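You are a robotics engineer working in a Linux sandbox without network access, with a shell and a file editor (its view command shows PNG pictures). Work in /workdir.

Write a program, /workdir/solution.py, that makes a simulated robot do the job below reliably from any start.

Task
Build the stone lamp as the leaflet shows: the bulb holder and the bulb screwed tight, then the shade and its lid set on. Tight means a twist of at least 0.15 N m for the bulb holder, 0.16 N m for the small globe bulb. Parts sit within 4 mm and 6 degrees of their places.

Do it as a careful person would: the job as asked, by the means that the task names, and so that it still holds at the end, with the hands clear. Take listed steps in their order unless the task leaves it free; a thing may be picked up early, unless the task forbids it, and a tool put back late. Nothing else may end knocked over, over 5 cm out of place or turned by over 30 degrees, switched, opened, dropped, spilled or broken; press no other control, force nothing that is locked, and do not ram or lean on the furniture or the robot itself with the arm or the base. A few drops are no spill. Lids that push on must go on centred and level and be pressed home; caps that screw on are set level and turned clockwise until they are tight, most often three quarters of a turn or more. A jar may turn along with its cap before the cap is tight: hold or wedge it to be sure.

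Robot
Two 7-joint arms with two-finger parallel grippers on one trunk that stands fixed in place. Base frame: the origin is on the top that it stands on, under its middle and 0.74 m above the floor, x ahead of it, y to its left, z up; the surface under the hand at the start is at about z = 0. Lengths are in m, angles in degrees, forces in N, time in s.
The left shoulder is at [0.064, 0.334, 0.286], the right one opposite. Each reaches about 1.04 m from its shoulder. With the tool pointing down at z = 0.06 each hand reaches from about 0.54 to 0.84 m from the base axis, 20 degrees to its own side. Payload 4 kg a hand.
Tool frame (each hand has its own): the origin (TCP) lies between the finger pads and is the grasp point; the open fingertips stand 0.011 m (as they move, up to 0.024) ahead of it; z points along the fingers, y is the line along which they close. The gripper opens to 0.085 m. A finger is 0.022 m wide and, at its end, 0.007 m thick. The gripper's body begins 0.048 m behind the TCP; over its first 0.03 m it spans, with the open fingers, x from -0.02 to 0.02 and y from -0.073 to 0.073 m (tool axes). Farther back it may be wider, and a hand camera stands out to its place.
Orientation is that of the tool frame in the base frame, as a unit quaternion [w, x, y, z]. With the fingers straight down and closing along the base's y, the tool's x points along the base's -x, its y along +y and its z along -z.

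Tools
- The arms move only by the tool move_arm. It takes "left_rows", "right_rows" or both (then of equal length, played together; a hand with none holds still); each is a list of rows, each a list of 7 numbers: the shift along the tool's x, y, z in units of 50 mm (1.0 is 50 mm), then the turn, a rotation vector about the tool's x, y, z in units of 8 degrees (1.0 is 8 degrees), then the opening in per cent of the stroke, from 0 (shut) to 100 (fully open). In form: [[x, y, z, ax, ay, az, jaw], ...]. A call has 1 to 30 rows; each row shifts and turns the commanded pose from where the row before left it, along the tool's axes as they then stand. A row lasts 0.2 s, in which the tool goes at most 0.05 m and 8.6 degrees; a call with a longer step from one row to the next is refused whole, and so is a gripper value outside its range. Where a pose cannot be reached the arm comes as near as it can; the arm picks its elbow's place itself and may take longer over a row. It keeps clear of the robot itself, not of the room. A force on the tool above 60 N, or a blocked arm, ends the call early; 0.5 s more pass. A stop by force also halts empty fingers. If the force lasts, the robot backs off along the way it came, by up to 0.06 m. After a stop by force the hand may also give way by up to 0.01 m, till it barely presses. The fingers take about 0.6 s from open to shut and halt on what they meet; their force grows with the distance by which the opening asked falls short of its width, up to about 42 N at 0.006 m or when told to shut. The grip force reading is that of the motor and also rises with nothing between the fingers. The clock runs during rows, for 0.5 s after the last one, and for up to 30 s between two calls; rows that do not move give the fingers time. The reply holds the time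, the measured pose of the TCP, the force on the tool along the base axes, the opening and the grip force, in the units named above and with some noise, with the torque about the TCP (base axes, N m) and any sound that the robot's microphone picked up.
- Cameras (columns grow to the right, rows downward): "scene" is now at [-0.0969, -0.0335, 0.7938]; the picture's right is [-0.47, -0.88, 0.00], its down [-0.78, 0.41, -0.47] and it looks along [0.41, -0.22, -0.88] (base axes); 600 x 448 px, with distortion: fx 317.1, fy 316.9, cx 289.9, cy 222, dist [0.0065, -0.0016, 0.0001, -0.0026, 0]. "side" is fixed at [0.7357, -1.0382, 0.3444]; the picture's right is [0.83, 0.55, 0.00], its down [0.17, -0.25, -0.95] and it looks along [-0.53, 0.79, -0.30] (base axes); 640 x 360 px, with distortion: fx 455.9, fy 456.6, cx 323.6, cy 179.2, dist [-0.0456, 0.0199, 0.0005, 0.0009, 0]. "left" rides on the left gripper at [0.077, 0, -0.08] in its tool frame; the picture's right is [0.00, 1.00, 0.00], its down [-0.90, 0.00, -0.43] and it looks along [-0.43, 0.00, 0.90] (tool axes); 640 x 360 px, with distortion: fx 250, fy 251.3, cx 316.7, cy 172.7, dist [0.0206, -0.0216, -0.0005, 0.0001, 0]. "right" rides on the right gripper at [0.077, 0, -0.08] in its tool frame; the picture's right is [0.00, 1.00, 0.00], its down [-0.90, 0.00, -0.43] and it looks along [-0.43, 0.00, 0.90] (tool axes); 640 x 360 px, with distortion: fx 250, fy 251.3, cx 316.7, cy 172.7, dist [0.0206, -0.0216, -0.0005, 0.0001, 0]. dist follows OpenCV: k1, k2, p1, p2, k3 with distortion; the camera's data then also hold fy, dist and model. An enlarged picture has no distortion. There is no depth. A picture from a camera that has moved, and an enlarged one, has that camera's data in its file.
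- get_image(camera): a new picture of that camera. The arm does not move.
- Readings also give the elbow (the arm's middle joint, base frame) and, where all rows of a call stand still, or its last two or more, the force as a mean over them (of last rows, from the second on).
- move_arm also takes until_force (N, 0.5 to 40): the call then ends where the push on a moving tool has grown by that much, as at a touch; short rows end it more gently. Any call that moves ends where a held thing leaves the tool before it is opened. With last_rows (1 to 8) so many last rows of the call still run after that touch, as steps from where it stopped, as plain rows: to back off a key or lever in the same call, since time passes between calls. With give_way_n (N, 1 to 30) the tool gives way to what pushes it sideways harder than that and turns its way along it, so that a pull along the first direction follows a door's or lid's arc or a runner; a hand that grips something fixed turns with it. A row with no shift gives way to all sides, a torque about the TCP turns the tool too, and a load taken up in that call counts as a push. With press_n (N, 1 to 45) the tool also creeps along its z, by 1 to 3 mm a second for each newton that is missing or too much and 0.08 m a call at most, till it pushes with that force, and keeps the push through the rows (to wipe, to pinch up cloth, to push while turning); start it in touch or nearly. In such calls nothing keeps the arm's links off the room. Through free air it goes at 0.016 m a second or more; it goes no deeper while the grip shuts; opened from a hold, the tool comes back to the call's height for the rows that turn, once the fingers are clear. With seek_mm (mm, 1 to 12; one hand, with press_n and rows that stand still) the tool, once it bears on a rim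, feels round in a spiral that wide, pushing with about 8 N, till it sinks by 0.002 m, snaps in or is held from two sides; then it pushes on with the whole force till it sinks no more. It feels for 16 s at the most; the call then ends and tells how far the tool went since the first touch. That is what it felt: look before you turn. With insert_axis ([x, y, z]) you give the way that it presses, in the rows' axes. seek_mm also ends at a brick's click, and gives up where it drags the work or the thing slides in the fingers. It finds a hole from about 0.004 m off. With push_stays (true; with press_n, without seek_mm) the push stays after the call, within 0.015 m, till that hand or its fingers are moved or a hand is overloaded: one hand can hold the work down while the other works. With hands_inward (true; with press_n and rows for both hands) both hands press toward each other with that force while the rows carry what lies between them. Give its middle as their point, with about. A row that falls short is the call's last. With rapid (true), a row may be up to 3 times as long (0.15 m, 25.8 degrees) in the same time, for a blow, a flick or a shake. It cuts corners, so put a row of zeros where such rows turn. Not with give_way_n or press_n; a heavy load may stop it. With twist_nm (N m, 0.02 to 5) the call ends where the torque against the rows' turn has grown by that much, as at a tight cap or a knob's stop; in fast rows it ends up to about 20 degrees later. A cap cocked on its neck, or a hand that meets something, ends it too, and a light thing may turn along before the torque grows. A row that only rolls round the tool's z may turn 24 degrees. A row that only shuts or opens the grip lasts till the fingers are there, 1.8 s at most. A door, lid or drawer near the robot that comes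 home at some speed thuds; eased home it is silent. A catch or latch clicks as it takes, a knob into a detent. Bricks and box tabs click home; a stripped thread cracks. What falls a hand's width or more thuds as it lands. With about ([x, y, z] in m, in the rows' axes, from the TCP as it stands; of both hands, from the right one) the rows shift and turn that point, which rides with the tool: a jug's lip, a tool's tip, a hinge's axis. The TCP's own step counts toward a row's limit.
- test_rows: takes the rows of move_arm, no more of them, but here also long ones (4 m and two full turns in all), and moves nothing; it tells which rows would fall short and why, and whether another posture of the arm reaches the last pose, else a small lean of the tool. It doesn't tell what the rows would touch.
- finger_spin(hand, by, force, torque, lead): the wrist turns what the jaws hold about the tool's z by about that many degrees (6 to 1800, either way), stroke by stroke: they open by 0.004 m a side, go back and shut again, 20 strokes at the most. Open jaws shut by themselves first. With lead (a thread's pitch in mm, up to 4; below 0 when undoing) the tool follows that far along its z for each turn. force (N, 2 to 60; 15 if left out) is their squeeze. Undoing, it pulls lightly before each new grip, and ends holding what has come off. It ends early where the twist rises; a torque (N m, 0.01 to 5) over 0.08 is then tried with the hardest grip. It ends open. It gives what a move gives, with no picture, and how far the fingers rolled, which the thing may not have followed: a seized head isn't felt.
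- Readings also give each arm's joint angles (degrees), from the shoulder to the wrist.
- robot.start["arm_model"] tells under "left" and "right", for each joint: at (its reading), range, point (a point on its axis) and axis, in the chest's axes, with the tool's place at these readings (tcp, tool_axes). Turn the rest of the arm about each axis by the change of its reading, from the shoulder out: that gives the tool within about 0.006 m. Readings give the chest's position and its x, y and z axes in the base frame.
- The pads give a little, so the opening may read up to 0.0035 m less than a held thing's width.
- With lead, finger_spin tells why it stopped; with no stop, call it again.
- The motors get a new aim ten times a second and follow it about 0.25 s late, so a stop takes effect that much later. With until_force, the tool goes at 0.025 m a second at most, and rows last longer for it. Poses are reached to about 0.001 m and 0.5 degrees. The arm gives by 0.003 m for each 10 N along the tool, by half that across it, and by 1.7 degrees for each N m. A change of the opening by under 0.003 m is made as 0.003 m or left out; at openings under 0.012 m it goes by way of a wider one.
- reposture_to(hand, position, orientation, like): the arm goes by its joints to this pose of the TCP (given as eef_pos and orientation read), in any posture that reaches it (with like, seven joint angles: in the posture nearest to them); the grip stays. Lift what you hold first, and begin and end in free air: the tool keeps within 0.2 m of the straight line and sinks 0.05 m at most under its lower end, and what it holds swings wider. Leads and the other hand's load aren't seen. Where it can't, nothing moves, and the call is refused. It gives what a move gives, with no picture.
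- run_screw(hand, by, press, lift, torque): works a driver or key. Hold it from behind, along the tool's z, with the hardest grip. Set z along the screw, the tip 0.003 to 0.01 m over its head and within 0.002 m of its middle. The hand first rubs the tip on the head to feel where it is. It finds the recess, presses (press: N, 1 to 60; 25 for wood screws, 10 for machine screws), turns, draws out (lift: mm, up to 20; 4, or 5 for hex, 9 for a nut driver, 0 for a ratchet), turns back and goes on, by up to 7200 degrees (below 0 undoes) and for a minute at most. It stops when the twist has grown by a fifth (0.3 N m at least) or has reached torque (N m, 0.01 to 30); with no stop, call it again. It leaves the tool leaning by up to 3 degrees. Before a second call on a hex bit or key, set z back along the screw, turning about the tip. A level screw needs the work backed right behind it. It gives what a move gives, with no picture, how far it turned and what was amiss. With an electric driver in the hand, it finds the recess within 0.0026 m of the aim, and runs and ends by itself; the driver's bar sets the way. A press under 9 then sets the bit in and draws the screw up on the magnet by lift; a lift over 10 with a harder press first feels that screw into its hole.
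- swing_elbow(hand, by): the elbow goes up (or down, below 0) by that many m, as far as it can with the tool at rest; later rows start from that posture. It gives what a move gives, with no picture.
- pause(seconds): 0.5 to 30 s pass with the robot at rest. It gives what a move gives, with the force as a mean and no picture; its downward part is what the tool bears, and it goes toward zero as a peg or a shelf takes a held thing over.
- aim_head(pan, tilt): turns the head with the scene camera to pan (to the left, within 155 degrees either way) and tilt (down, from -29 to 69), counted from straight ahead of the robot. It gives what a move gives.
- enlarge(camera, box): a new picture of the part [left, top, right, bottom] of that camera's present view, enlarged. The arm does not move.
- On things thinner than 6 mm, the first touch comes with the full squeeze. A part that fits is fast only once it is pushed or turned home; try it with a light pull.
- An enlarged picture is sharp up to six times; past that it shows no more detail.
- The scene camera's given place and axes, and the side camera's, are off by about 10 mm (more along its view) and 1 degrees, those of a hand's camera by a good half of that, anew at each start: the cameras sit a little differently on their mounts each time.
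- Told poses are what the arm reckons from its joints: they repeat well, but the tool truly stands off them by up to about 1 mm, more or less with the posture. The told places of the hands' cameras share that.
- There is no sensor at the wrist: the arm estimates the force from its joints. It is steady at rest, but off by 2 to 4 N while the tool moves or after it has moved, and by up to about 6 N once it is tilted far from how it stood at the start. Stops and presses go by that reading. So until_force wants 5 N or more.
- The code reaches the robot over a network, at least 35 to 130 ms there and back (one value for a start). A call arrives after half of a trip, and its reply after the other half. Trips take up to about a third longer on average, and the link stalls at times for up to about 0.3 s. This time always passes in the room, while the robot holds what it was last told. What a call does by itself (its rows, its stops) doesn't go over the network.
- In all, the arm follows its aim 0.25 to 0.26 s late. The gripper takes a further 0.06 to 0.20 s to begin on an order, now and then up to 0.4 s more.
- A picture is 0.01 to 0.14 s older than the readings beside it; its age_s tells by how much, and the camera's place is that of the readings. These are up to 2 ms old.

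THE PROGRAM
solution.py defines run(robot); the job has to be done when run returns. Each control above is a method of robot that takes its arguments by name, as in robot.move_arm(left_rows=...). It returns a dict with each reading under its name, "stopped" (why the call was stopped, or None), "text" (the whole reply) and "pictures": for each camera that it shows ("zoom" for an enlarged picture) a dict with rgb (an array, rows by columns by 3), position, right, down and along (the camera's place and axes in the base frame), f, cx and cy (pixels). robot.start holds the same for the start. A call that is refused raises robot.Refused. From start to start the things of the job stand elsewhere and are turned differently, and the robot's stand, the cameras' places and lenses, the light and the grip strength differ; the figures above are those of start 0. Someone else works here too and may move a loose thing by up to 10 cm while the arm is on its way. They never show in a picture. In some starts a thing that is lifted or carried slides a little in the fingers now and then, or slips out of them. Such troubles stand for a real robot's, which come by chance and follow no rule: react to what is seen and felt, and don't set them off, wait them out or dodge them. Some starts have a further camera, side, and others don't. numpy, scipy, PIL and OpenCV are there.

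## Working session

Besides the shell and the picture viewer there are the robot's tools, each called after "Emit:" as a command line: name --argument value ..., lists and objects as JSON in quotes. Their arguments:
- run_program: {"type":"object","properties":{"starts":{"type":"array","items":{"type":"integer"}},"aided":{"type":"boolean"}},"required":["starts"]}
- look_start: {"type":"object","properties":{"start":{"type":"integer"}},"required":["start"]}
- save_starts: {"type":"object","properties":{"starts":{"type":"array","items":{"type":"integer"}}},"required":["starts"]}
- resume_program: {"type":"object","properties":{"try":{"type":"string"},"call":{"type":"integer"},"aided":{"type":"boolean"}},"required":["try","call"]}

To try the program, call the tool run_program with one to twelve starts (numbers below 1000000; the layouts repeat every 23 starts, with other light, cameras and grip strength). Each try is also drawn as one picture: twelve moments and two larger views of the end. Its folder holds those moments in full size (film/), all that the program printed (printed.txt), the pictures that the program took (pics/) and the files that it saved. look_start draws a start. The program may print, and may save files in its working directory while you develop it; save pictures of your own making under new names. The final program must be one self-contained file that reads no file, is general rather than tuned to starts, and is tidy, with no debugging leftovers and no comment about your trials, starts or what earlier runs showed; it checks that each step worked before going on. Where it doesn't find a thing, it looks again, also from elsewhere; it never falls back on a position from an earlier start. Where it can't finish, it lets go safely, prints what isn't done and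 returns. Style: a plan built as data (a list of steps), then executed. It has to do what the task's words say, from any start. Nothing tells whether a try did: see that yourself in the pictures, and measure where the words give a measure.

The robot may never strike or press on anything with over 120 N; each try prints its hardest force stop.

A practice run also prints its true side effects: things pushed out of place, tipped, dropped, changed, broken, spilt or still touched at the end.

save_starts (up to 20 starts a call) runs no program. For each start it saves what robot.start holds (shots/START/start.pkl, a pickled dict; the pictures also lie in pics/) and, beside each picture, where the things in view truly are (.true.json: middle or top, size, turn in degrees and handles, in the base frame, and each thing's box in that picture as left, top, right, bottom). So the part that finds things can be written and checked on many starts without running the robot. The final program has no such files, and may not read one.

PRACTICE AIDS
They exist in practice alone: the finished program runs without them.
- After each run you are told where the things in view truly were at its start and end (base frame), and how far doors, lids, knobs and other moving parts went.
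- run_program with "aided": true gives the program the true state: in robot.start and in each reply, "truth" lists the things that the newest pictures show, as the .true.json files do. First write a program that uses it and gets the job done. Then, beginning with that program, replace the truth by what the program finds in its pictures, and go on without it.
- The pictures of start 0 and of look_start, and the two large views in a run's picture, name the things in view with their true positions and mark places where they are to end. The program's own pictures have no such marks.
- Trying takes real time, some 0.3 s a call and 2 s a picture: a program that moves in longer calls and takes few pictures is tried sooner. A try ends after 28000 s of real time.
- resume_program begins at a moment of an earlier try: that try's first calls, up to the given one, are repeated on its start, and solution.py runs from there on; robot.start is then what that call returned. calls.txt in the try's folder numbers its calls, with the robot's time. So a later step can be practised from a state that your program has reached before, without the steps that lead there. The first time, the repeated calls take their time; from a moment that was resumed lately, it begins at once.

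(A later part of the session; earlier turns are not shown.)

View /workdir/tmp/a.png

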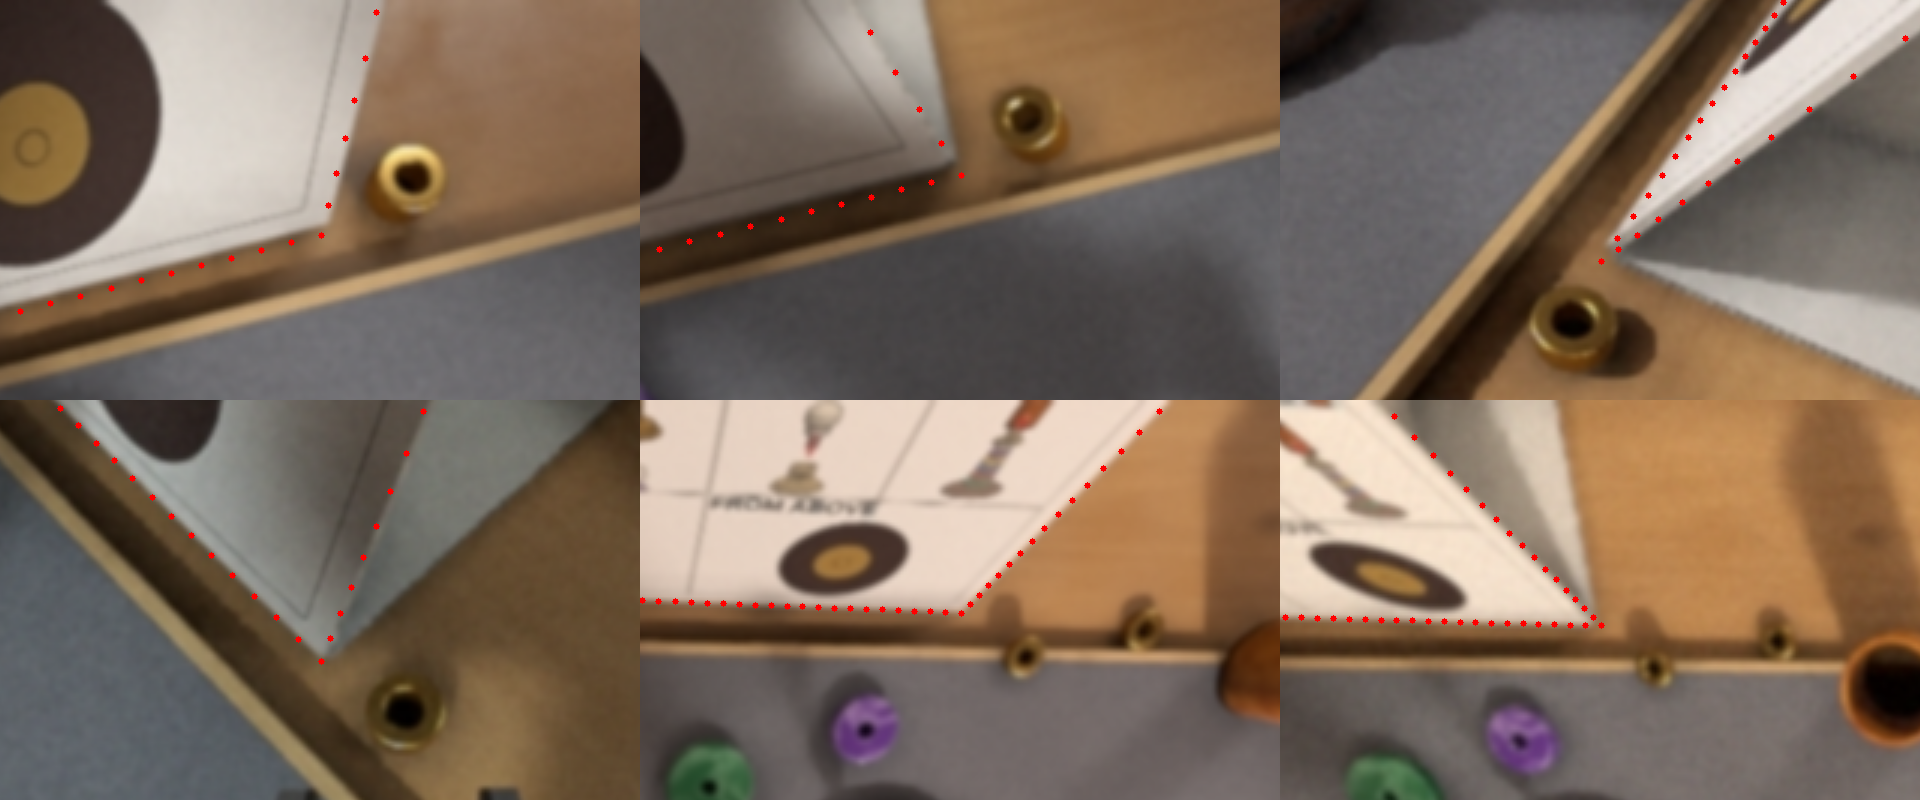

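```bash
cd /workdir && wc -l src/*.py && cat src/a_geometry.py src/b_shapes.py src/c_vision.py
```

```text
  117 src/a_geometry.py
  123 src/b_shapes.py
  217 src/c_vision.py
   59 src/d_hand.py
  121 src/e_room.py
   73 src/f_find.py
  256 src/g_arm.py
  217 src/h_survey.py
   71 src/i_scan.py
  196 src/j_plan.py
  477 src/k_job.py
 1927 total
"""Builds the stone lamp: stones and spacers onto the rod, then holder, bulb, shade and lid.

All lengths are in metres and all angles in degrees, except in the profiles (millimetres).
"""
from contextlib import suppress
from dataclasses import dataclass, field
from functools import lru_cache
from itertools import islice, product, takewhile

import cv2
import numpy as np
from scipy.spatial.transform import Rotation

UP = np.array([0.0, 0.0, 1.0])


class Trouble(Exception):
    """A step did not work out; the message says what was seen or felt."""


class Lost(Trouble):
    """A part is not to be found anywhere."""


# ----------------------------------------------------------------------------- geometry

def unit(v):
    return v / (np.linalg.norm(v, axis=-1, keepdims=True) + 1e-12)


def turn(vector):
    return Rotation.from_rotvec(vector).as_matrix()


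def rot_z(degrees):
    c, s = np.cos(np.radians(degrees)), np.sin(np.radians(degrees))
    return np.array([[c, -s, 0], [s, c, 0], [0, 0, 1]])


def rot_y(degrees):
    c, s = np.cos(np.radians(degrees)), np.sin(np.radians(degrees))
    return np.array([[c, 0, s], [0, 1, 0], [-s, 0, c]])


def angle_between(a, b):
    return float(np.degrees(np.arccos(np.clip(unit(a) @ unit(b), -1, 1))))


def wrap(degrees):
    return (degrees + 180) % 360 - 180


def upright_on(axis):
    """The smallest rotation that takes the vertical to this axis."""
    hinge = np.cross(UP, axis)
    if np.linalg.norm(hinge) < 1e-9:
        return np.eye(3) if axis[2] > 0 else rot_y(180)
    return turn(unit(hinge) * np.radians(angle_between(UP, axis)))


def direction(heading, lean):
    """The unit vector that leans from the vertical toward a compass heading."""
    return rot_z(heading) @ rot_y(lean) @ UP


def downward(heading, lean=0.0):
    """Tool orientation: fingers down, camera toward the heading; a lean lifts the camera."""
    return rot_z(heading) @ np.diag([1.0, -1.0, -1.0]) @ rot_y(lean)


@dataclass
class Pose:
    p: np.ndarray
    R: np.ndarray = field(default_factory=lambda: np.eye(3))

    def __matmul__(self, other):
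        return Pose(self.p + self.R @ other.p, self.R @ other.R)

    @property
    def axis(self):
        return self.R[:, 2]

    @property
    def tilt(self):
        return angle_between(self.axis, UP)

    def inverse(self):
        return Pose(-self.R.T @ self.p, self.R.T)

    def outward(self, points):
        return points @ self.R.T + self.p

    def inward(self, points):
        return (points - self.p) @ self.R

    def shifted(self, shift):
        return Pose(self.p + shift, self.R)

    def raised(self, height):
        return self.shifted(height * UP)

    def toward(self, other, share):
        swing = Rotation.from_matrix(self.R.T @ other.R).as_rotvec()
        return Pose(self.p + share * (other.p - self.p), self.R @ turn(share * swing))

    def gap(self, other):
        """Distance and angle to another pose."""
        swing = Rotation.from_matrix(self.R.T @ other.R).magnitude()
        return float(np.linalg.norm(other.p - self.p)), float(np.degrees(swing))


def box_distance(points, middle, half):
    """Signed distance of points from boxes that lie along the axes."""
    q = np.abs(points - middle) - half
    return np.linalg.norm(np.maximum(q, 0), axis=-1) + np.minimum(q.max(axis=-1), 0)


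# ----------------------------------------------------------------------------- the parts

class Shape:
    """A turned part. The profile lists (radius, height) counter-clockwise from the underside;
    a third entry marks a corner that shows as a line even where it is no outline. The band
    (radius, from, to) is where the pads take it, lying is its tilt once it has fallen over, and
    its paint is to be seen on at least the share fill of it."""

    CELL, BORDER = 0.0001, 0.01

    def __init__(self, paint, profile, band=(0, 0, 0), lying=(), flips=False, fill=0.7):
        self.paint, self.band, self.lying, self.flips, self.fill = paint, np.array(band) / 1000, lying, flips, fill
        self.corners = np.array([c[:2] for c in profile], float) / 1000
        self.sharp = np.array([len(c) > 2 for c in profile])
        self.radius, self.height = self.corners.max(axis=0)
        self.size = float(np.hypot(2 * self.radius, self.height))
        self.sides = np.roll(self.corners, -1, axis=0) - self.corners
        self.normals = unit(self.sides[:, ::-1] * [1, -1])
        self.extent = np.array([self.radius + self.BORDER, self.height + 2 * self.BORDER])
        solid = np.zeros((self.extent[::-1] / self.CELL + 2).astype(int), np.uint8)
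        cv2.fillPoly(solid, [np.round((self.corners + [0, self.BORDER]) / self.CELL).astype(np.int32)], 1)
        outside, inside = (cv2.distanceTransform(m, cv2.DIST_L2, 5) for m in (1 - solid, solid))
        self.section = (outside - inside) * self.CELL
        self.skin = self._skin()

    def _skin(self, spacing=0.005):
        rings = []
        for corner, side in zip(self.corners, self.sides):
            for share in np.arange(0, 1, spacing / max(np.linalg.norm(side), spacing)):
                r, z = corner + share * side
                a = np.linspace(0, 2 * np.pi, max(1, int(2.4 * np.pi * r / spacing)), endpoint=False)
                rings.append(np.column_stack([r * np.cos(a), r * np.sin(a), z + 0 * a]))
        return np.vstack(rings)

    def middle(self, pose):
        return pose.p + pose.axis * self.height / 2

    def lowest(self, pose):
        upness = pose.axis[2]
        return pose.p[2] + np.min(self.corners @ [-np.sqrt(max(0, 1 - upness ** 2)), upness])

    def flipped(self, pose):
        return pose @ Pose(self.height * UP, rot_y(180))

    def distance(self, points):
        """Signed distance of points (in the part's frame) from the part."""
        r, z = np.hypot(points[..., 0], points[..., 1]), points[..., 2] + self.BORDER
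        near_r, near_z = np.minimum(r, self.extent[0]), np.clip(z, 0, self.extent[1])
        within = self.section[(near_z / self.CELL + 0.5).astype(int), (near_r / self.CELL + 0.5).astype(int)]
        return within + np.hypot(r - near_r, z - near_z)

    def blocks(self, points, rays, length=None):
        """Whether rays from these points run through the part (its own frame)."""
        steps = np.concatenate([np.arange(0.0006, 0.005, 0.0007), np.arange(0.005, length or self.size, 0.0018)])
        return (self.distance(points[:, None] + steps[:, None] * rays[:, None]) < -0.00025).any(axis=1)

    def lines(self, eye, spacing):
        """Points of the lines seen from the eye, the direction across each line, and which of
        the points lie on the outline against the background (all in the part's frame)."""
        far, facing = np.hypot(eye[0], eye[1]) + 1e-9, np.arctan2(eye[1], eye[0])
        counts = np.where(self.corners[:, 0] > 0, np.maximum(12, 2 * np.pi * self.corners[:, 0] / spacing), 0).astype(int)
        ring = np.repeat(np.arange(len(counts)), counts)
        around = np.concatenate([(np.arange(n) + 0.5) * 2 * np.pi / n for n in counts if n])
        sight = np.column_stack([far * np.cos(around), np.full(len(ring), eye[2])]) - self.corners[ring]
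        after, before = self.normals[ring], self.normals[ring - 1]
        shows_after, shows_before = (sight * after).sum(1) > 0, (sight * before).sum(1) > 0
        bulges = before[:, 0] * after[:, 1] > before[:, 1] * after[:, 0]
        rim = (shows_after != shows_before) & bulges
        keep = rim | (shows_after & shows_before & self.sharp[ring])
        spots, angles, rims = [self.corners[ring][keep]], [around[keep]], [rim[keep]]
        normals, slopes = [(after + before)[keep]], [np.zeros((keep.sum(), 2))]
        for corner, side, normal in zip(self.corners, self.sides, self.normals):
            n = int(np.linalg.norm(side) / spacing)
            cosine = (corner @ normal - normal[1] * eye[2]) / (normal[0] * far + 1e-12)
            if n and normal[0] > 0 and corner[0] > 0 and abs(cosine) < 1:
                spots.append(np.tile(corner + np.outer((np.arange(n) + 0.5) / n, side), (2, 1)))
                angles.append(np.repeat([np.arccos(cosine), -np.arccos(cosine)], n))
                rims.append(np.ones(2 * n, bool))
                normals.append(np.tile(normal, (2 * n, 1)))
                slopes.append(np.tile(side, (2 * n, 1)))
        a, rim, slopes = np.concatenate(angles) + facing, np.concatenate(rims), np.vstack(slopes)

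        def spun(rz):
            return np.column_stack([rz[:, 0] * np.cos(a), rz[:, 0] * np.sin(a), rz[:, 1]])

        points = spun(np.vstack(spots))
        along = np.where(slopes.any(axis=1)[:, None], spun(slopes), np.column_stack([-np.sin(a), np.cos(a), 0 * a]))
        rays = unit(eye - points)
        across = unit(np.cross(rays, along))
        across *= np.where((across * spun(np.vstack(normals))).sum(1) < 0, -1, 1)[:, None]
        seen = ~self.blocks(points, rays)
        points, across, rays, rim = points[seen], across[seen], rays[seen], rim[seen]
        return points, across, rim & ~self.blocks(points + 0.0006 * across, -rays)


def ring(paint, radius, height, round_off, bore, chamfer):
    """A ring with rounded outer edges and a chamfered bore."""
    a = np.radians([0, 30, 60, 90])
    low = [(radius - round_off * (1 - np.sin(t)), round_off * (1 - np.cos(t))) for t in a]
    high = [(r, height - z) for r, z in low[::-1]]
    inner = [(bore + chamfer, height, 1), (bore, height - chamfer, 1), (bore, chamfer, 1), (bore + chamfer, 0, 1)]
    return Shape(paint, low + high + inner, (radius, 0.7 * round_off, height - 0.7 * round_off), (90,), flips=True)


STONES = {"green": 28.85, "red": 26.85, "blue": 24.85, "yellow": 22.85, "purple": 20.85, "white": 19.05}
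SHAPES = {f"{colour} stone": ring(colour, radius, 13, 2.8, 5.4, 0.6) for colour, radius in STONES.items()}
SHAPES.update({
    "spacer": ring("brass", 10.95, 9, 1.1, 5.55, 0.7),
    "holder": Shape("brass", [(5.3, 0, 1), (29.2, 0), (29.2, 3, 1), (24.8, 3), (24.8, 9.2, 1), (23.5, 10.8), (13.4, 11),
                              (13.8, 19), (13.8, 31), (13.4, 35.1), (12.4, 36.2, 1), (7, 36.2, 1), (6.0, 35.1, 1),
                              (6.0, 20)], (13.8, 15, 35), (116,)),
    "bulb": Shape("white", [(0, 0), (2.5, 0), (5.4, 2.8), (5.4, 15, 1), (12, 19.2, 1), (12.4, 28.4, 1), (16.5, 35.5, 1),
                            (16.5, 47.6, 1), (8.7, 55.9), (0, 57.9)], (16.5, 35.5, 47.6), (75, 95)),
    "shade": Shape("amber", [(25.5, 0, 1), (28.8, 0, 1), (28.8, 5, 1), (28.8, 73, 1), (28.8, 78, 1), (25.5, 78, 1)],
                   (29, 45, 78), (90,), flips=True, fill=0.45),
    "lid": Shape("brass", [(0, 0), (23.4, 0), (25, 1.5, 1), (25, 7), (28.8, 7), (28.8, 8.8), (4, 14), (4, 16.3),
                           (7.8, 18.4), (7.8, 26.2), (6.2, 27.9, 1), (0, 27.9)], (7.9, 18.4, 26.2), (140,)),
})
FOOT = Shape("brown", [(0, 0), (63, 0), (64.7, 2), (64.7, 12), (63, 14.6), (55.5, 18), (52, 23, 1), (0, 23)])
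ROD = Shape("brass", [(0, 23), (20, 23), (21, 24.6), (21, 26.2), (19, 27.4), (4.9, 29.5), (4.9, 157.2), (3.9, 160, 1),
                      (0, 160)])


# ----------------------------------------------------------------------------- seeing

def ramp(x, low, high):
    return np.clip((x - low) / (high - low), 0, 1)


def tones(rgb, grey, floor=6.0):
    """Lightness, warmth and goldenness, all counted from the board's grey. Shadows leave the
    last two nearly alone; wood is warm but not golden, brass is both."""
    r, g, b = np.moveaxis(np.log(rgb + floor) - np.log(grey + floor), -1, 0)
    return (r + g + b) / 3, r - b, g - b - 0.62 * (r - b)


def paint_share(paint, light, warm, gold):
    """How well pixels match a paint, from 0 to 1."""
    if paint in ("brass", "yellow"):
        return ramp(gold, 0.05, 0.11) * ramp(warm, 0.25, 0.5)
    if paint == "amber":
        return ramp(warm - 0.4 * light, 1.2, 1.45) * ramp(gold, -0.33, -0.25) * ramp(gold, 0.13, 0.08)
    if paint == "green":
        return ramp(gold, 0.15, 0.3) * ramp(warm, 0.25, 0.0)
    if paint == "red":
        return ramp(gold, -0.2, -0.35) * ramp(warm, 0.35, 0.6) * ramp(light, -1.5, -1.2)
    if paint == "blue":
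        return ramp(warm, -0.25, -0.45) * ramp(gold, -0.22, -0.12)
    if paint == "purple":
        return ramp(gold, -0.12, -0.25) * ramp(warm, 0.2, 0.0)
    if paint == "white":
        pale = ramp(light + 2.5 * np.minimum(warm, 0.35), 0.2, 0.45)
        return pale * ramp(np.abs(gold), 0.1, 0.06) * ramp(warm + 0.35 * np.maximum(light, 0), 0.56, 0.44)
    if paint == "brown":
        return ramp(gold, 0.0, -0.04) * ramp(warm, 0.2, 0.35) * ramp(light, 0.2, -0.1)
    return ramp(warm, 0.45, 0.2) * ramp(np.abs(gold), 0.12, 0.06)


class View:
    """One picture, with the camera's pose, and the tool and jaws that may hide things in it."""

    def __init__(self, picture, grey, mount=None, tool=None, opening=0.0):
        axes = np.column_stack([picture[key] for key in ("right", "down", "along")])
        self.told = Pose(np.array(picture["position"], float), Rotation.from_matrix(axes).as_matrix())
        self.mount = mount or Pose(np.zeros(3))
        self.f, self.centre = picture["f"], np.array([picture["cx"], picture["cy"]])
        self.rgb = cv2.GaussianBlur(np.asarray(picture["rgb"], np.float32), (0, 0), 0.8)
        self.grey, self.tool, self.opening = np.asarray(grey, np.float32), tool, opening
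        self.cache = {}

    @property
    def camera(self):
        return self.told @ self.mount

    def project(self, points):
        q = self.camera.inward(points)
        return self.centre + self.f * q[..., :2] / np.maximum(q[..., 2:], 1e-3)

    def ground(self, pixel, height):
        """The point at this height that a pixel shows."""
        ray = self.camera.R @ np.append((np.asarray(pixel) - self.centre) / self.f, 1)
        return self.camera.p + ray * (height - self.camera.p[2]) / min(ray[2], -1e-3)

    def shows(self, points, margin=0.0015):
        """Which points lie in the picture and are not behind the fingers."""
        uv = self.project(points)
        inside = ((uv > 2) & (uv < np.array(self.rgb.shape[1::-1]) - 3)).all(axis=-1)
        if self.tool is None:
            return inside
        eye = self.tool.inward(self.camera.p)
        rays = self.tool.inward(points) - eye
        rays[np.abs(rays) < 1e-9] = 1e-9
        for middle, half in zip(*finger_boxes(self.opening)):
            ends = (middle - eye - half - margin) / rays, (middle - eye + half + margin) / rays
            enter, leave = np.minimum(*ends).max(axis=-1), np.maximum(*ends).min(axis=-1)
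            inside &= (enter > leave) | (enter > 1.2)
        return inside

    def sample(self, image, points):
        uv = self.project(points).astype(np.float32)
        return cv2.remap(image, uv[..., 0], uv[..., 1], cv2.INTER_LINEAR, borderMode=cv2.BORDER_REPLICATE)

    def paint(self, paint):
        if paint not in self.cache:
            self.cache[paint] = paint_share(paint, *tones(self.rgb, self.grey)).astype(np.float32)
        return self.cache[paint]

    def layers(self, paint, pixels):
        """Tones and the paint's share as one image, smoothed for steps of so many pixels."""
        blur = int(np.log2(max(pixels, 1)) + 0.5)
        if (paint, blur) not in self.cache:
            light, warm, gold = tones(self.rgb, self.grey, 20.0)
            image = np.dstack([0.7 * light, warm, 3.5 * gold, self.paint(paint)]).astype(np.float32)
            self.cache[paint, blur] = cv2.GaussianBlur(image, (0, 0), 0.5 * 2 ** blur) if blur else image
        return self.cache[paint, blur]


def find_edges(view, paint, points, across, outline, reach):
    """For each point of a line, how far across it the picture's edge lies, and how plain it is."""
    pixel = np.median(view.camera.inward(points)[:, 2]) / view.f
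    step = max(pixel * 0.8, reach / 9)
    count = max(3, int(round(reach / step)))
    steps = np.arange(-count - 1, count + 2)
    strip = view.sample(view.layers(paint, step / pixel), points[:, None] + (steps * step)[:, None] * across[:, None])
    change = strip[:, 2:] - strip[:, :-2]
    contrast = np.linalg.norm(change[..., :3], axis=-1)
    plain = contrast / (contrast + 0.1)
    plain[outline] = 0.6 * plain[outline] + 0.5 * np.clip(-2 * change[outline, :, 3], -0.5, 1)
    inner = contrast[:, 1:-1]
    peaks = (inner >= contrast[:, :-2]) & (inner >= contrast[:, 2:])
    merit = peaks * np.maximum(plain[:, 1:-1], 0) * (1 - 0.5 * (steps[2:-2] / count) ** 2)
    rows, best = np.arange(len(points)), merit.argmax(axis=1)
    before, at, after = (contrast[rows, best + k] for k in range(3))
    fine = np.clip(0.5 * (after - before) / np.maximum(2 * at - before - after, 1e-6), -0.5, 0.5)
    return (steps[2:-2][best] + fine) * step, (peaks * np.maximum(plain[:, 1:-1], 0))[rows, best], pixel


def match(shape, pose, view, reach, spacing, hidden=None):
    """Pairs the part's lines with the picture's edges: points, directions, offsets, weights,
    which of the points are outline, and the size of a pixel."""
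    points, across, outline = shape.lines(pose.inward(view.camera.p), spacing)
    points, across = pose.outward(points), across @ pose.R.T
    seen = view.shows(points)
    if hidden is not None:
        seen &= ~hidden(view, points)
    if seen.sum() < 8:
        return np.zeros((0, 3)), np.zeros((0, 3)), np.zeros(0), np.zeros(0), np.zeros(0, bool), 0.001
    points, across, outline = points[seen], across[seen], outline[seen]
    offsets, plain, pixel = find_edges(view, shape.paint, points, across, outline, reach)
    return points, across, offsets, plain * np.where(outline, 1.0, 0.6), outline, pixel


def solve(rows, offsets, weights, reach, firm_rows, firm_offsets):
    """Robust least squares over the edges, together with some firm equations."""
    step = np.zeros(rows.shape[1])
    for width in (0.8, 0.4, 0.25):
        w = weights / (1 + ((offsets - rows @ step) / (width * reach)) ** 2) ** 2
        step = np.linalg.solve(rows.T @ (rows * w[:, None]) + firm_rows.T @ firm_rows,
                               rows.T @ (w * offsets) + firm_rows.T @ firm_offsets)
    return step


COARSE = (0.007, 0.004, 0.0025, 0.0015)
FINE = (0.002, 0.0012, 0.0008, 0.0006, 0.0006)
LEVEL = np.eye(3)[:2]
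CHANCE_EDGE = 0.15


def fit(shape, pose, view, reaches, floor=None, square_to=(), hidden=None, gripped=False):
    """Moves the pose till the part's lines lie on the picture's edges. With a floor, the part
    rests on that height. Its axis stays at right angles to the given directions. A gripped
    part stays midway between the pads."""
    for reach in reaches:
        spacing = shape.radius / (5 if reach > 0.002 else 10)
        points, across, offsets, weights, *_ = match(shape, pose, view, reach, spacing, hidden)
        middle, hinges = shape.middle(pose), pose.R[:, :2] / shape.radius
        rows = np.hstack([across, np.cross(points - middle, across) @ hinges])
        firm, wanted = list(np.diag([0.1, 0.1, 0.1, 0.3, 0.3])), [0.0] * 5
        if gripped:
            square_to = [view.tool.R[:, 1]]
            weight = 4.0 if reach > 0.002 else 0.5
            firm.append([*weight * square_to[0], 0, 0])
            wanted.append(-weight * view.tool.inward(middle)[1])
        for way in square_to:
            firm.append([0, 0, 0, *np.cross(pose.axis, way) @ hinges])
            wanted.append(-pose.axis @ way)
        if floor is not None:
            firm.append([0, 0, 30, 0, 0])
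            wanted.append(30 * (floor - shape.lowest(pose)))
        step = solve(rows, offsets, weights, reach, np.array(firm), np.array(wanted))
        R = turn(hinges @ step[3:]) @ pose.R
        pose = Pose(middle + step[:3] - R[:, 2] * shape.height / 2, R)
    return pose


def silhouette(shape, pose, view):
    """The pixels that the part covers."""
    a = np.linspace(0, 2 * np.pi, 32, endpoint=False)
    r, z = shape.corners.T[:, :, None]
    rings = view.project(pose.outward(np.stack([r * np.cos(a), r * np.sin(a), z + 0 * a], axis=-1)))
    rings = np.clip(np.round(rings), -5000, 5000).astype(np.int32)
    mask = np.zeros(view.rgb.shape[:2], np.uint8)
    for pair in zip(rings, np.roll(rings, 1, axis=0)):
        cv2.fillConvexPoly(mask, cv2.convexHull(np.vstack(pair)), 1)
    return mask > 0


def agreement(shape, pose, view, hidden=None, reach=0.001):
    """How much of the part's lines lies on edges in the picture, as a share of its outline."""
    _, _, offsets, weights, outline, pixel = match(shape, pose, view, reach, shape.radius / 10, hidden)
    found = weights / (1 + (offsets / (reach / 4 + 0.6 * pixel)) ** 2)
    return float(np.sum(found - CHANCE_EDGE) / max(outline.sum(), 50))


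def polish(shape, pose, view, ways, worth, **terms):
    """Fits anew from a little way off along two directions, since lines may settle on their
    neighbours' edges, and returns the pose that is worth most."""
    best = fit(shape, pose, view, FINE, **terms)
    for stride, reaches in ((0.006, COARSE[1:] + FINE), (0.003, FINE)):
        starts = [pose.shifted(stride * ways @ steps) for steps in product((-1, 0, 1), repeat=2)]
        pose = best = max([best] + [fit(shape, start, view, reaches, **terms) for start in starts], key=worth)
    return best


def fit_in_hand(shape, place, view):
    """Where a gripped part is, which may have slid from its place between the pads."""
    def worth(pose):
        far, swing = place.gap(pose)
        return agreement(shape, pose, view) - 8 * far - 0.002 * swing

    return polish(shape, place, view, view.tool.R[:, ::2], worth, gripped=True)


def resting(shape, view, pixel, axis, floor):
    """The pose with this axis that rests on the floor and shows its middle at the pixel."""
    pose = Pose(np.zeros(3), upright_on(axis))
    rise = shape.middle(pose)[2] - shape.lowest(pose)
    return pose.shifted(view.ground(pixel, floor + rise) - shape.middle(pose))
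```

```bash
cd /workdir && cat src/d_hand.py src/e_room.py src/f_find.py
```

```text
# ----------------------------------------------------------------------------- the hand's shape

STROKE = 0.085
PAD_FLANK = 0.011, (0.0014, 0.0074), (-0.0371, -0.0027)


def fingertip(opening):
    """How far the fingertips stand ahead of the TCP; the fingers swing on 57 mm links."""
    return np.sqrt(0.057 ** 2 - (opening / 2 - 0.006) ** 2) - 0.0327


def as_boxes(spans):
    spans = np.array(spans, float)
    return (spans[:, ::2] + spans[:, 1::2]) / 2, np.abs(spans[:, 1::2] - spans[:, ::2]) / 2


def finger_boxes(opening):
    """Pads, their backs and the knuckles in the tool frame, as middles and half sizes."""
    tip, y = fingertip(opening), opening / 2
    spans = []
    for s in (1, -1):
        spans += [(-0.011, 0.011, s * y, s * (y + 0.007), tip - 0.038, tip),
                  (-0.008, 0.008, s * y, s * (y + 0.014), tip - 0.038, tip - 0.006),
                  (-0.014, 0.014, s * y, s * (y + 0.022), tip - 0.048, tip - 0.034),
                  (-0.019, 0.019, s * (y + 0.001), s * (0.044 + 0.37 * opening), tip - 0.066, tip - 0.042),
                  (-0.02, 0.02, s * 0.02, s * 0.073, -0.098, tip - 0.06)]
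    return as_boxes(spans)


def box_skin(middle, half, spacing):
    ticks = [np.linspace(-1, 1, int(2 * h / spacing) + 2) for h in half]
    grid = np.array(list(product(*ticks)))
    return middle + half * grid[np.abs(grid).max(axis=1) == 1]


def with_radius(points, radius=0.0):
    return np.column_stack([points, np.full(len(points), radius)])


@lru_cache(maxsize=64)
def finger_balls(opening):
    """The fingers as small balls (x, y, z, radius) in the tool frame."""
    pieces = zip(*finger_boxes(opening), [0.0035, 0.006, 0.007, 0.008, 0.012] * 2, [0, 0, 0.001, 0.002, 0.003] * 2)
    return np.vstack([with_radius(box_skin(middle, half, spacing), pad) for middle, half, spacing, pad in pieces])


def body_balls():
    """Palm, cameras and wrist in the same form."""
    boxes = as_boxes([(-0.02, 0.02, -0.03, 0.03, -0.1, -0.048), (-0.055, -0.03, -0.02, 0.02, -0.123, -0.083),
                      (0.065, 0.1, -0.016, 0.016, -0.115, -0.08), (0.04, 0.075, -0.012, 0.012, -0.126, -0.11),
                      (0.04, 0.085, -0.047, 0.047, -0.175, -0.135)])
    neck = [(0, 0, -h, 0.042 if h < 0.17 else 0.051) for h in np.arange(0.125, 0.34, 0.015)]
    return np.vstack([with_radius(box_skin(*box, 0.008), 0.003) for box in zip(*boxes)] + [neck])


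BODY = body_balls()
CAMERA = Pose(np.array([0.077, 0.0, -0.08]), rot_y(-25.5) @ rot_z(90))


# ----------------------------------------------------------------------------- what stands where

BOARD_TOP = 0.012
BOARD_HALF = np.array([0.13, 0.36])
BOARD_TRIM = 0.006
BULB_STAND = np.array([-0.06, -0.315, 0.014]), np.array([0.021, 0.021, 0.014])
BULB_IN_STAND = 0.0155
LEAFLET_HALF, LEAFLET_TOP, LEAFLET_LEAN = 0.21, 0.265, 30
ROBOT_POSTS = [([0.06, 0.33, 0.0], [0.06, 0.33, 0.29], 0.05), ([0.06, -0.33, 0.0], [0.06, -0.33, 0.29], 0.05),
               ([0.0, 0.0, 0.0], [0.0, 0.0, 0.1], 0.05), ([0.0, 0.0, 0.1], [-0.06, 0.0, 0.8], 0.04)]


@dataclass(eq=False)
class Part:
    kind: str
    pose: Pose
    score: float = 0.0

    @property
    def shape(self):
        return SHAPES[self.kind]

    @property
    def middle(self):
        return self.shape.middle(self.pose)


def post_distance(points, start, end, radius):
    start, along = np.asarray(start), np.subtract(end, start)
    share = np.clip((points - start) @ along / (along @ along), 0, 1)
    return np.linalg.norm(points - start - share[..., None] * along, axis=-1) - radius


class Room:
    """The board, the leaflet behind it, the lamp with what is built on it, and the loose parts."""

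    def __init__(self):
        self.board = self.leaflet = self.lamp = None
        self.parts, self.built, self.to_build = [], [], []

    def on_lamp(self, height):
        return self.lamp.raised(height)

    def lamp_pieces(self):
        if self.lamp is None:
            return []
        return [(FOOT, self.lamp), (ROD, self.lamp)] + [(SHAPES[kind], self.on_lamp(z)) for kind, z in self.built]

    def lamp_top(self):
        return max(pose.p[2] + shape.height for shape, pose in self.lamp_pieces())

    def build(self, kind, height):
        self.built.append((kind, height))
        self.to_build.remove(kind)

    def loose(self, kind):
        return [part for part in self.parts if part.kind == kind]

    def missing(self, kind):
        return self.to_build.count(kind) - len(self.loose(kind))

    def note(self, part):
        """Takes a part just seen into the list, in place of older sightings of it."""
        self.parts = [old for old in self.parts if old.shape.distance(old.pose.inward(part.middle)) > 0.007]
        if self.missing(part.kind) <= 0:
            self.parts.remove(min(self.loose(part.kind), key=lambda old: old.score))
        self.parts.append(part)

    def things(self, but=None):
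        return self.lamp_pieces() + [(part.shape, part.pose) for part in self.parts if part is not but]

    def board_edge(self, point):
        """How far a point lies outside the board, and the heading that leads off the board there."""
        spot = self.board.inward(point)[:2]
        over = np.abs(spot) - BOARD_HALF
        way = np.sign(spot) * (np.clip(over + 0.015, 0, None) if over.min() > -0.015 else over == over.max())
        way = self.board.R[:2, :2] @ way
        return float(box_distance(spot, 0, BOARD_HALF)), float(np.degrees(np.arctan2(way[1], way[0])))

    def ground_distance(self, points):
        if self.board is None:
            return points[..., 2]
        local = self.board.inward(points)
        plate = box_distance(local, 0, np.append(BOARD_HALF, BOARD_TOP))
        return np.minimum(np.minimum(points[..., 2], plate), box_distance(local, *BULB_STAND))

    def fixture_distance(self, points, posts=()):
        """Distance from the leaflet and from the robot's own posts."""
        gaps = [post_distance(points, *post) for post in [*ROBOT_POSTS, *posts]]
        if self.leaflet is not None:
            x, y, z = np.moveaxis(self.leaflet.inward(points), -1, 0)
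            lean = np.radians(LEAFLET_LEAN)
            out = np.stack([z * np.sin(lean) - x * np.cos(lean), np.abs(y) - LEAFLET_HALF, z - LEAFLET_TOP])
            gaps.append(np.linalg.norm(np.maximum(out, 0), axis=0) + np.minimum(out.max(axis=0), 0) - 0.008)
        return np.min(gaps, axis=0)

    def thing_distance(self, points, things, within=0.1):
        gaps = np.full(points.shape[:-1], within)
        for shape, pose in things:
            near = ((points - shape.middle(pose)) ** 2).sum(axis=-1) < (shape.size / 2 + within) ** 2
            if near.any():
                gaps[near] = np.minimum(gaps[near], shape.distance(pose.inward(points[near])))
        return gaps


def hidden_by(things):
    """A test for points that these things hide from a camera."""
    def hidden(view, points):
        result = np.zeros(len(points), bool)
        rays = unit(view.camera.p - points)
        for shape, pose in things:
            to_thing = shape.middle(pose) - points
            ahead = (to_thing * rays).sum(axis=1)
            near = (np.linalg.norm(np.cross(to_thing, rays), axis=1) < shape.size / 2) & (ahead > -shape.size / 2)
            if near.any():
                starts = points[near] + rays[near] * np.maximum(ahead[near] - shape.size / 2, 0)[:, None]
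                result[near] |= shape.blocks(pose.inward(starts), rays[near] @ pose.R)
        return result
    return hidden


# ----------------------------------------------------------------------------- telling parts apart

LOOKALIKES = (("spacer", "holder", "lid", "yellow stone"), ("white stone", "bulb"))
PLAIN_ENOUGH = 0.2


def merit(shape, pose, view, hidden=None):
    """How well a part explains a picture: its lines lie on edges and its paint fills it."""
    return agreement(shape, pose, view, hidden) * (0.2 + 0.8 * min(painted(shape, pose, view) / shape.fill, 1))


def painted(shape, pose, view):
    """The share of the part's place in the picture that has its paint."""
    covered = silhouette(shape, pose, view)
    return float(view.paint(shape.paint)[covered].mean()) if covered.sum() > 20 else 0.0


def stances(shape, spot, room):
    """The ways in which a part may rest near this spot: its axis and the height under it."""
    outside, heading = room.board_edge(spot)
    floors = [BOARD_TOP] * (outside < 0.015) + [0.0] * (outside > -0.015)
    if np.linalg.norm((spot - room.lamp.p)[:2]) < FOOT.radius:
        floors.append(room.lamp.p[2] + FOOT.height)
    if shape is SHAPES["bulb"] and np.linalg.norm(room.board.inward(spot)[:2] - BULB_STAND[0][:2]) < 0.04:
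        yield UP, BULB_IN_STAND
    for floor in floors:
        yield UP, floor
        for tilt in shape.lying:
            for around in range(0, 180 if shape.flips else 360, 30):
                yield direction(around, tilt), floor
    if -0.02 < outside < shape.radius + 0.015:
        for tilt in (15, 30, 45):
            yield direction(heading, tilt), 0.0


def likelihood(shape, pose, floor, room):
    """How believable it is that a part stays as it is: standing, lying, or propped on the board's edge."""
    skin = pose.outward(shape.skin)
    gap = room.ground_distance(skin[skin[:, 2] > 0.0045]).min()
    if floor == 0 and gap < -0.004 or floor > 0 and room.board_edge(shape.middle(pose))[0] > 0.004:
        return 0.6
    if pose.tilt < 1:
        return 1.0
    propped = floor == 0 and gap < 0.003 and pose.tilt > 10
    return 0.9 if propped or any(abs(pose.tilt - tilt) < 12 for tilt in shape.lying) else 0.7


def identify(kinds, view, pixel, room, hidden=None):
    """The part, of these kinds, that best explains the picture around a pixel."""
    def rated(kind, pose, floor):
        shape = SHAPES[kind]
        pose = shape.flipped(pose) if shape.flips and pose.tilt > 90 else pose
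        return Part(kind, pose, likelihood(shape, pose, floor, room) * merit(shape, pose, view, hidden))

    trials = []
    for kind in kinds:
        shape = SHAPES[kind]
        reaches = [shape.size * share for share in (0.2, 0.12, 0.07, 0.04)]
        rough = []
        for axis, floor in stances(shape, view.ground(pixel, 0.02), room):
            terms = {"floor": floor, "square_to": LEVEL if axis is UP else (), "hidden": hidden}
            pose = fit(shape, resting(shape, view, pixel, axis, floor), view, reaches, **terms)
            rough.append((axis is not UP, -agreement(shape, pose, view, hidden, 0.002), pose, terms))
        for _, _, pose, terms in sorted(rough, key=lambda trial: trial[:2])[:6]:
            trials.append((rated(kind, fit(shape, pose, view, FINE, **terms), terms["floor"]), terms))
    part, terms = max(trials, key=lambda trial: trial[0].score)
    if part.score > PLAIN_ENOUGH / 2:
        pose = polish(part.shape, part.pose, view, view.camera.R[:, :2],
                      lambda pose: rated(part.kind, pose, terms["floor"]).score, **terms)
        part = rated(part.kind, pose, terms["floor"])
    return part
```

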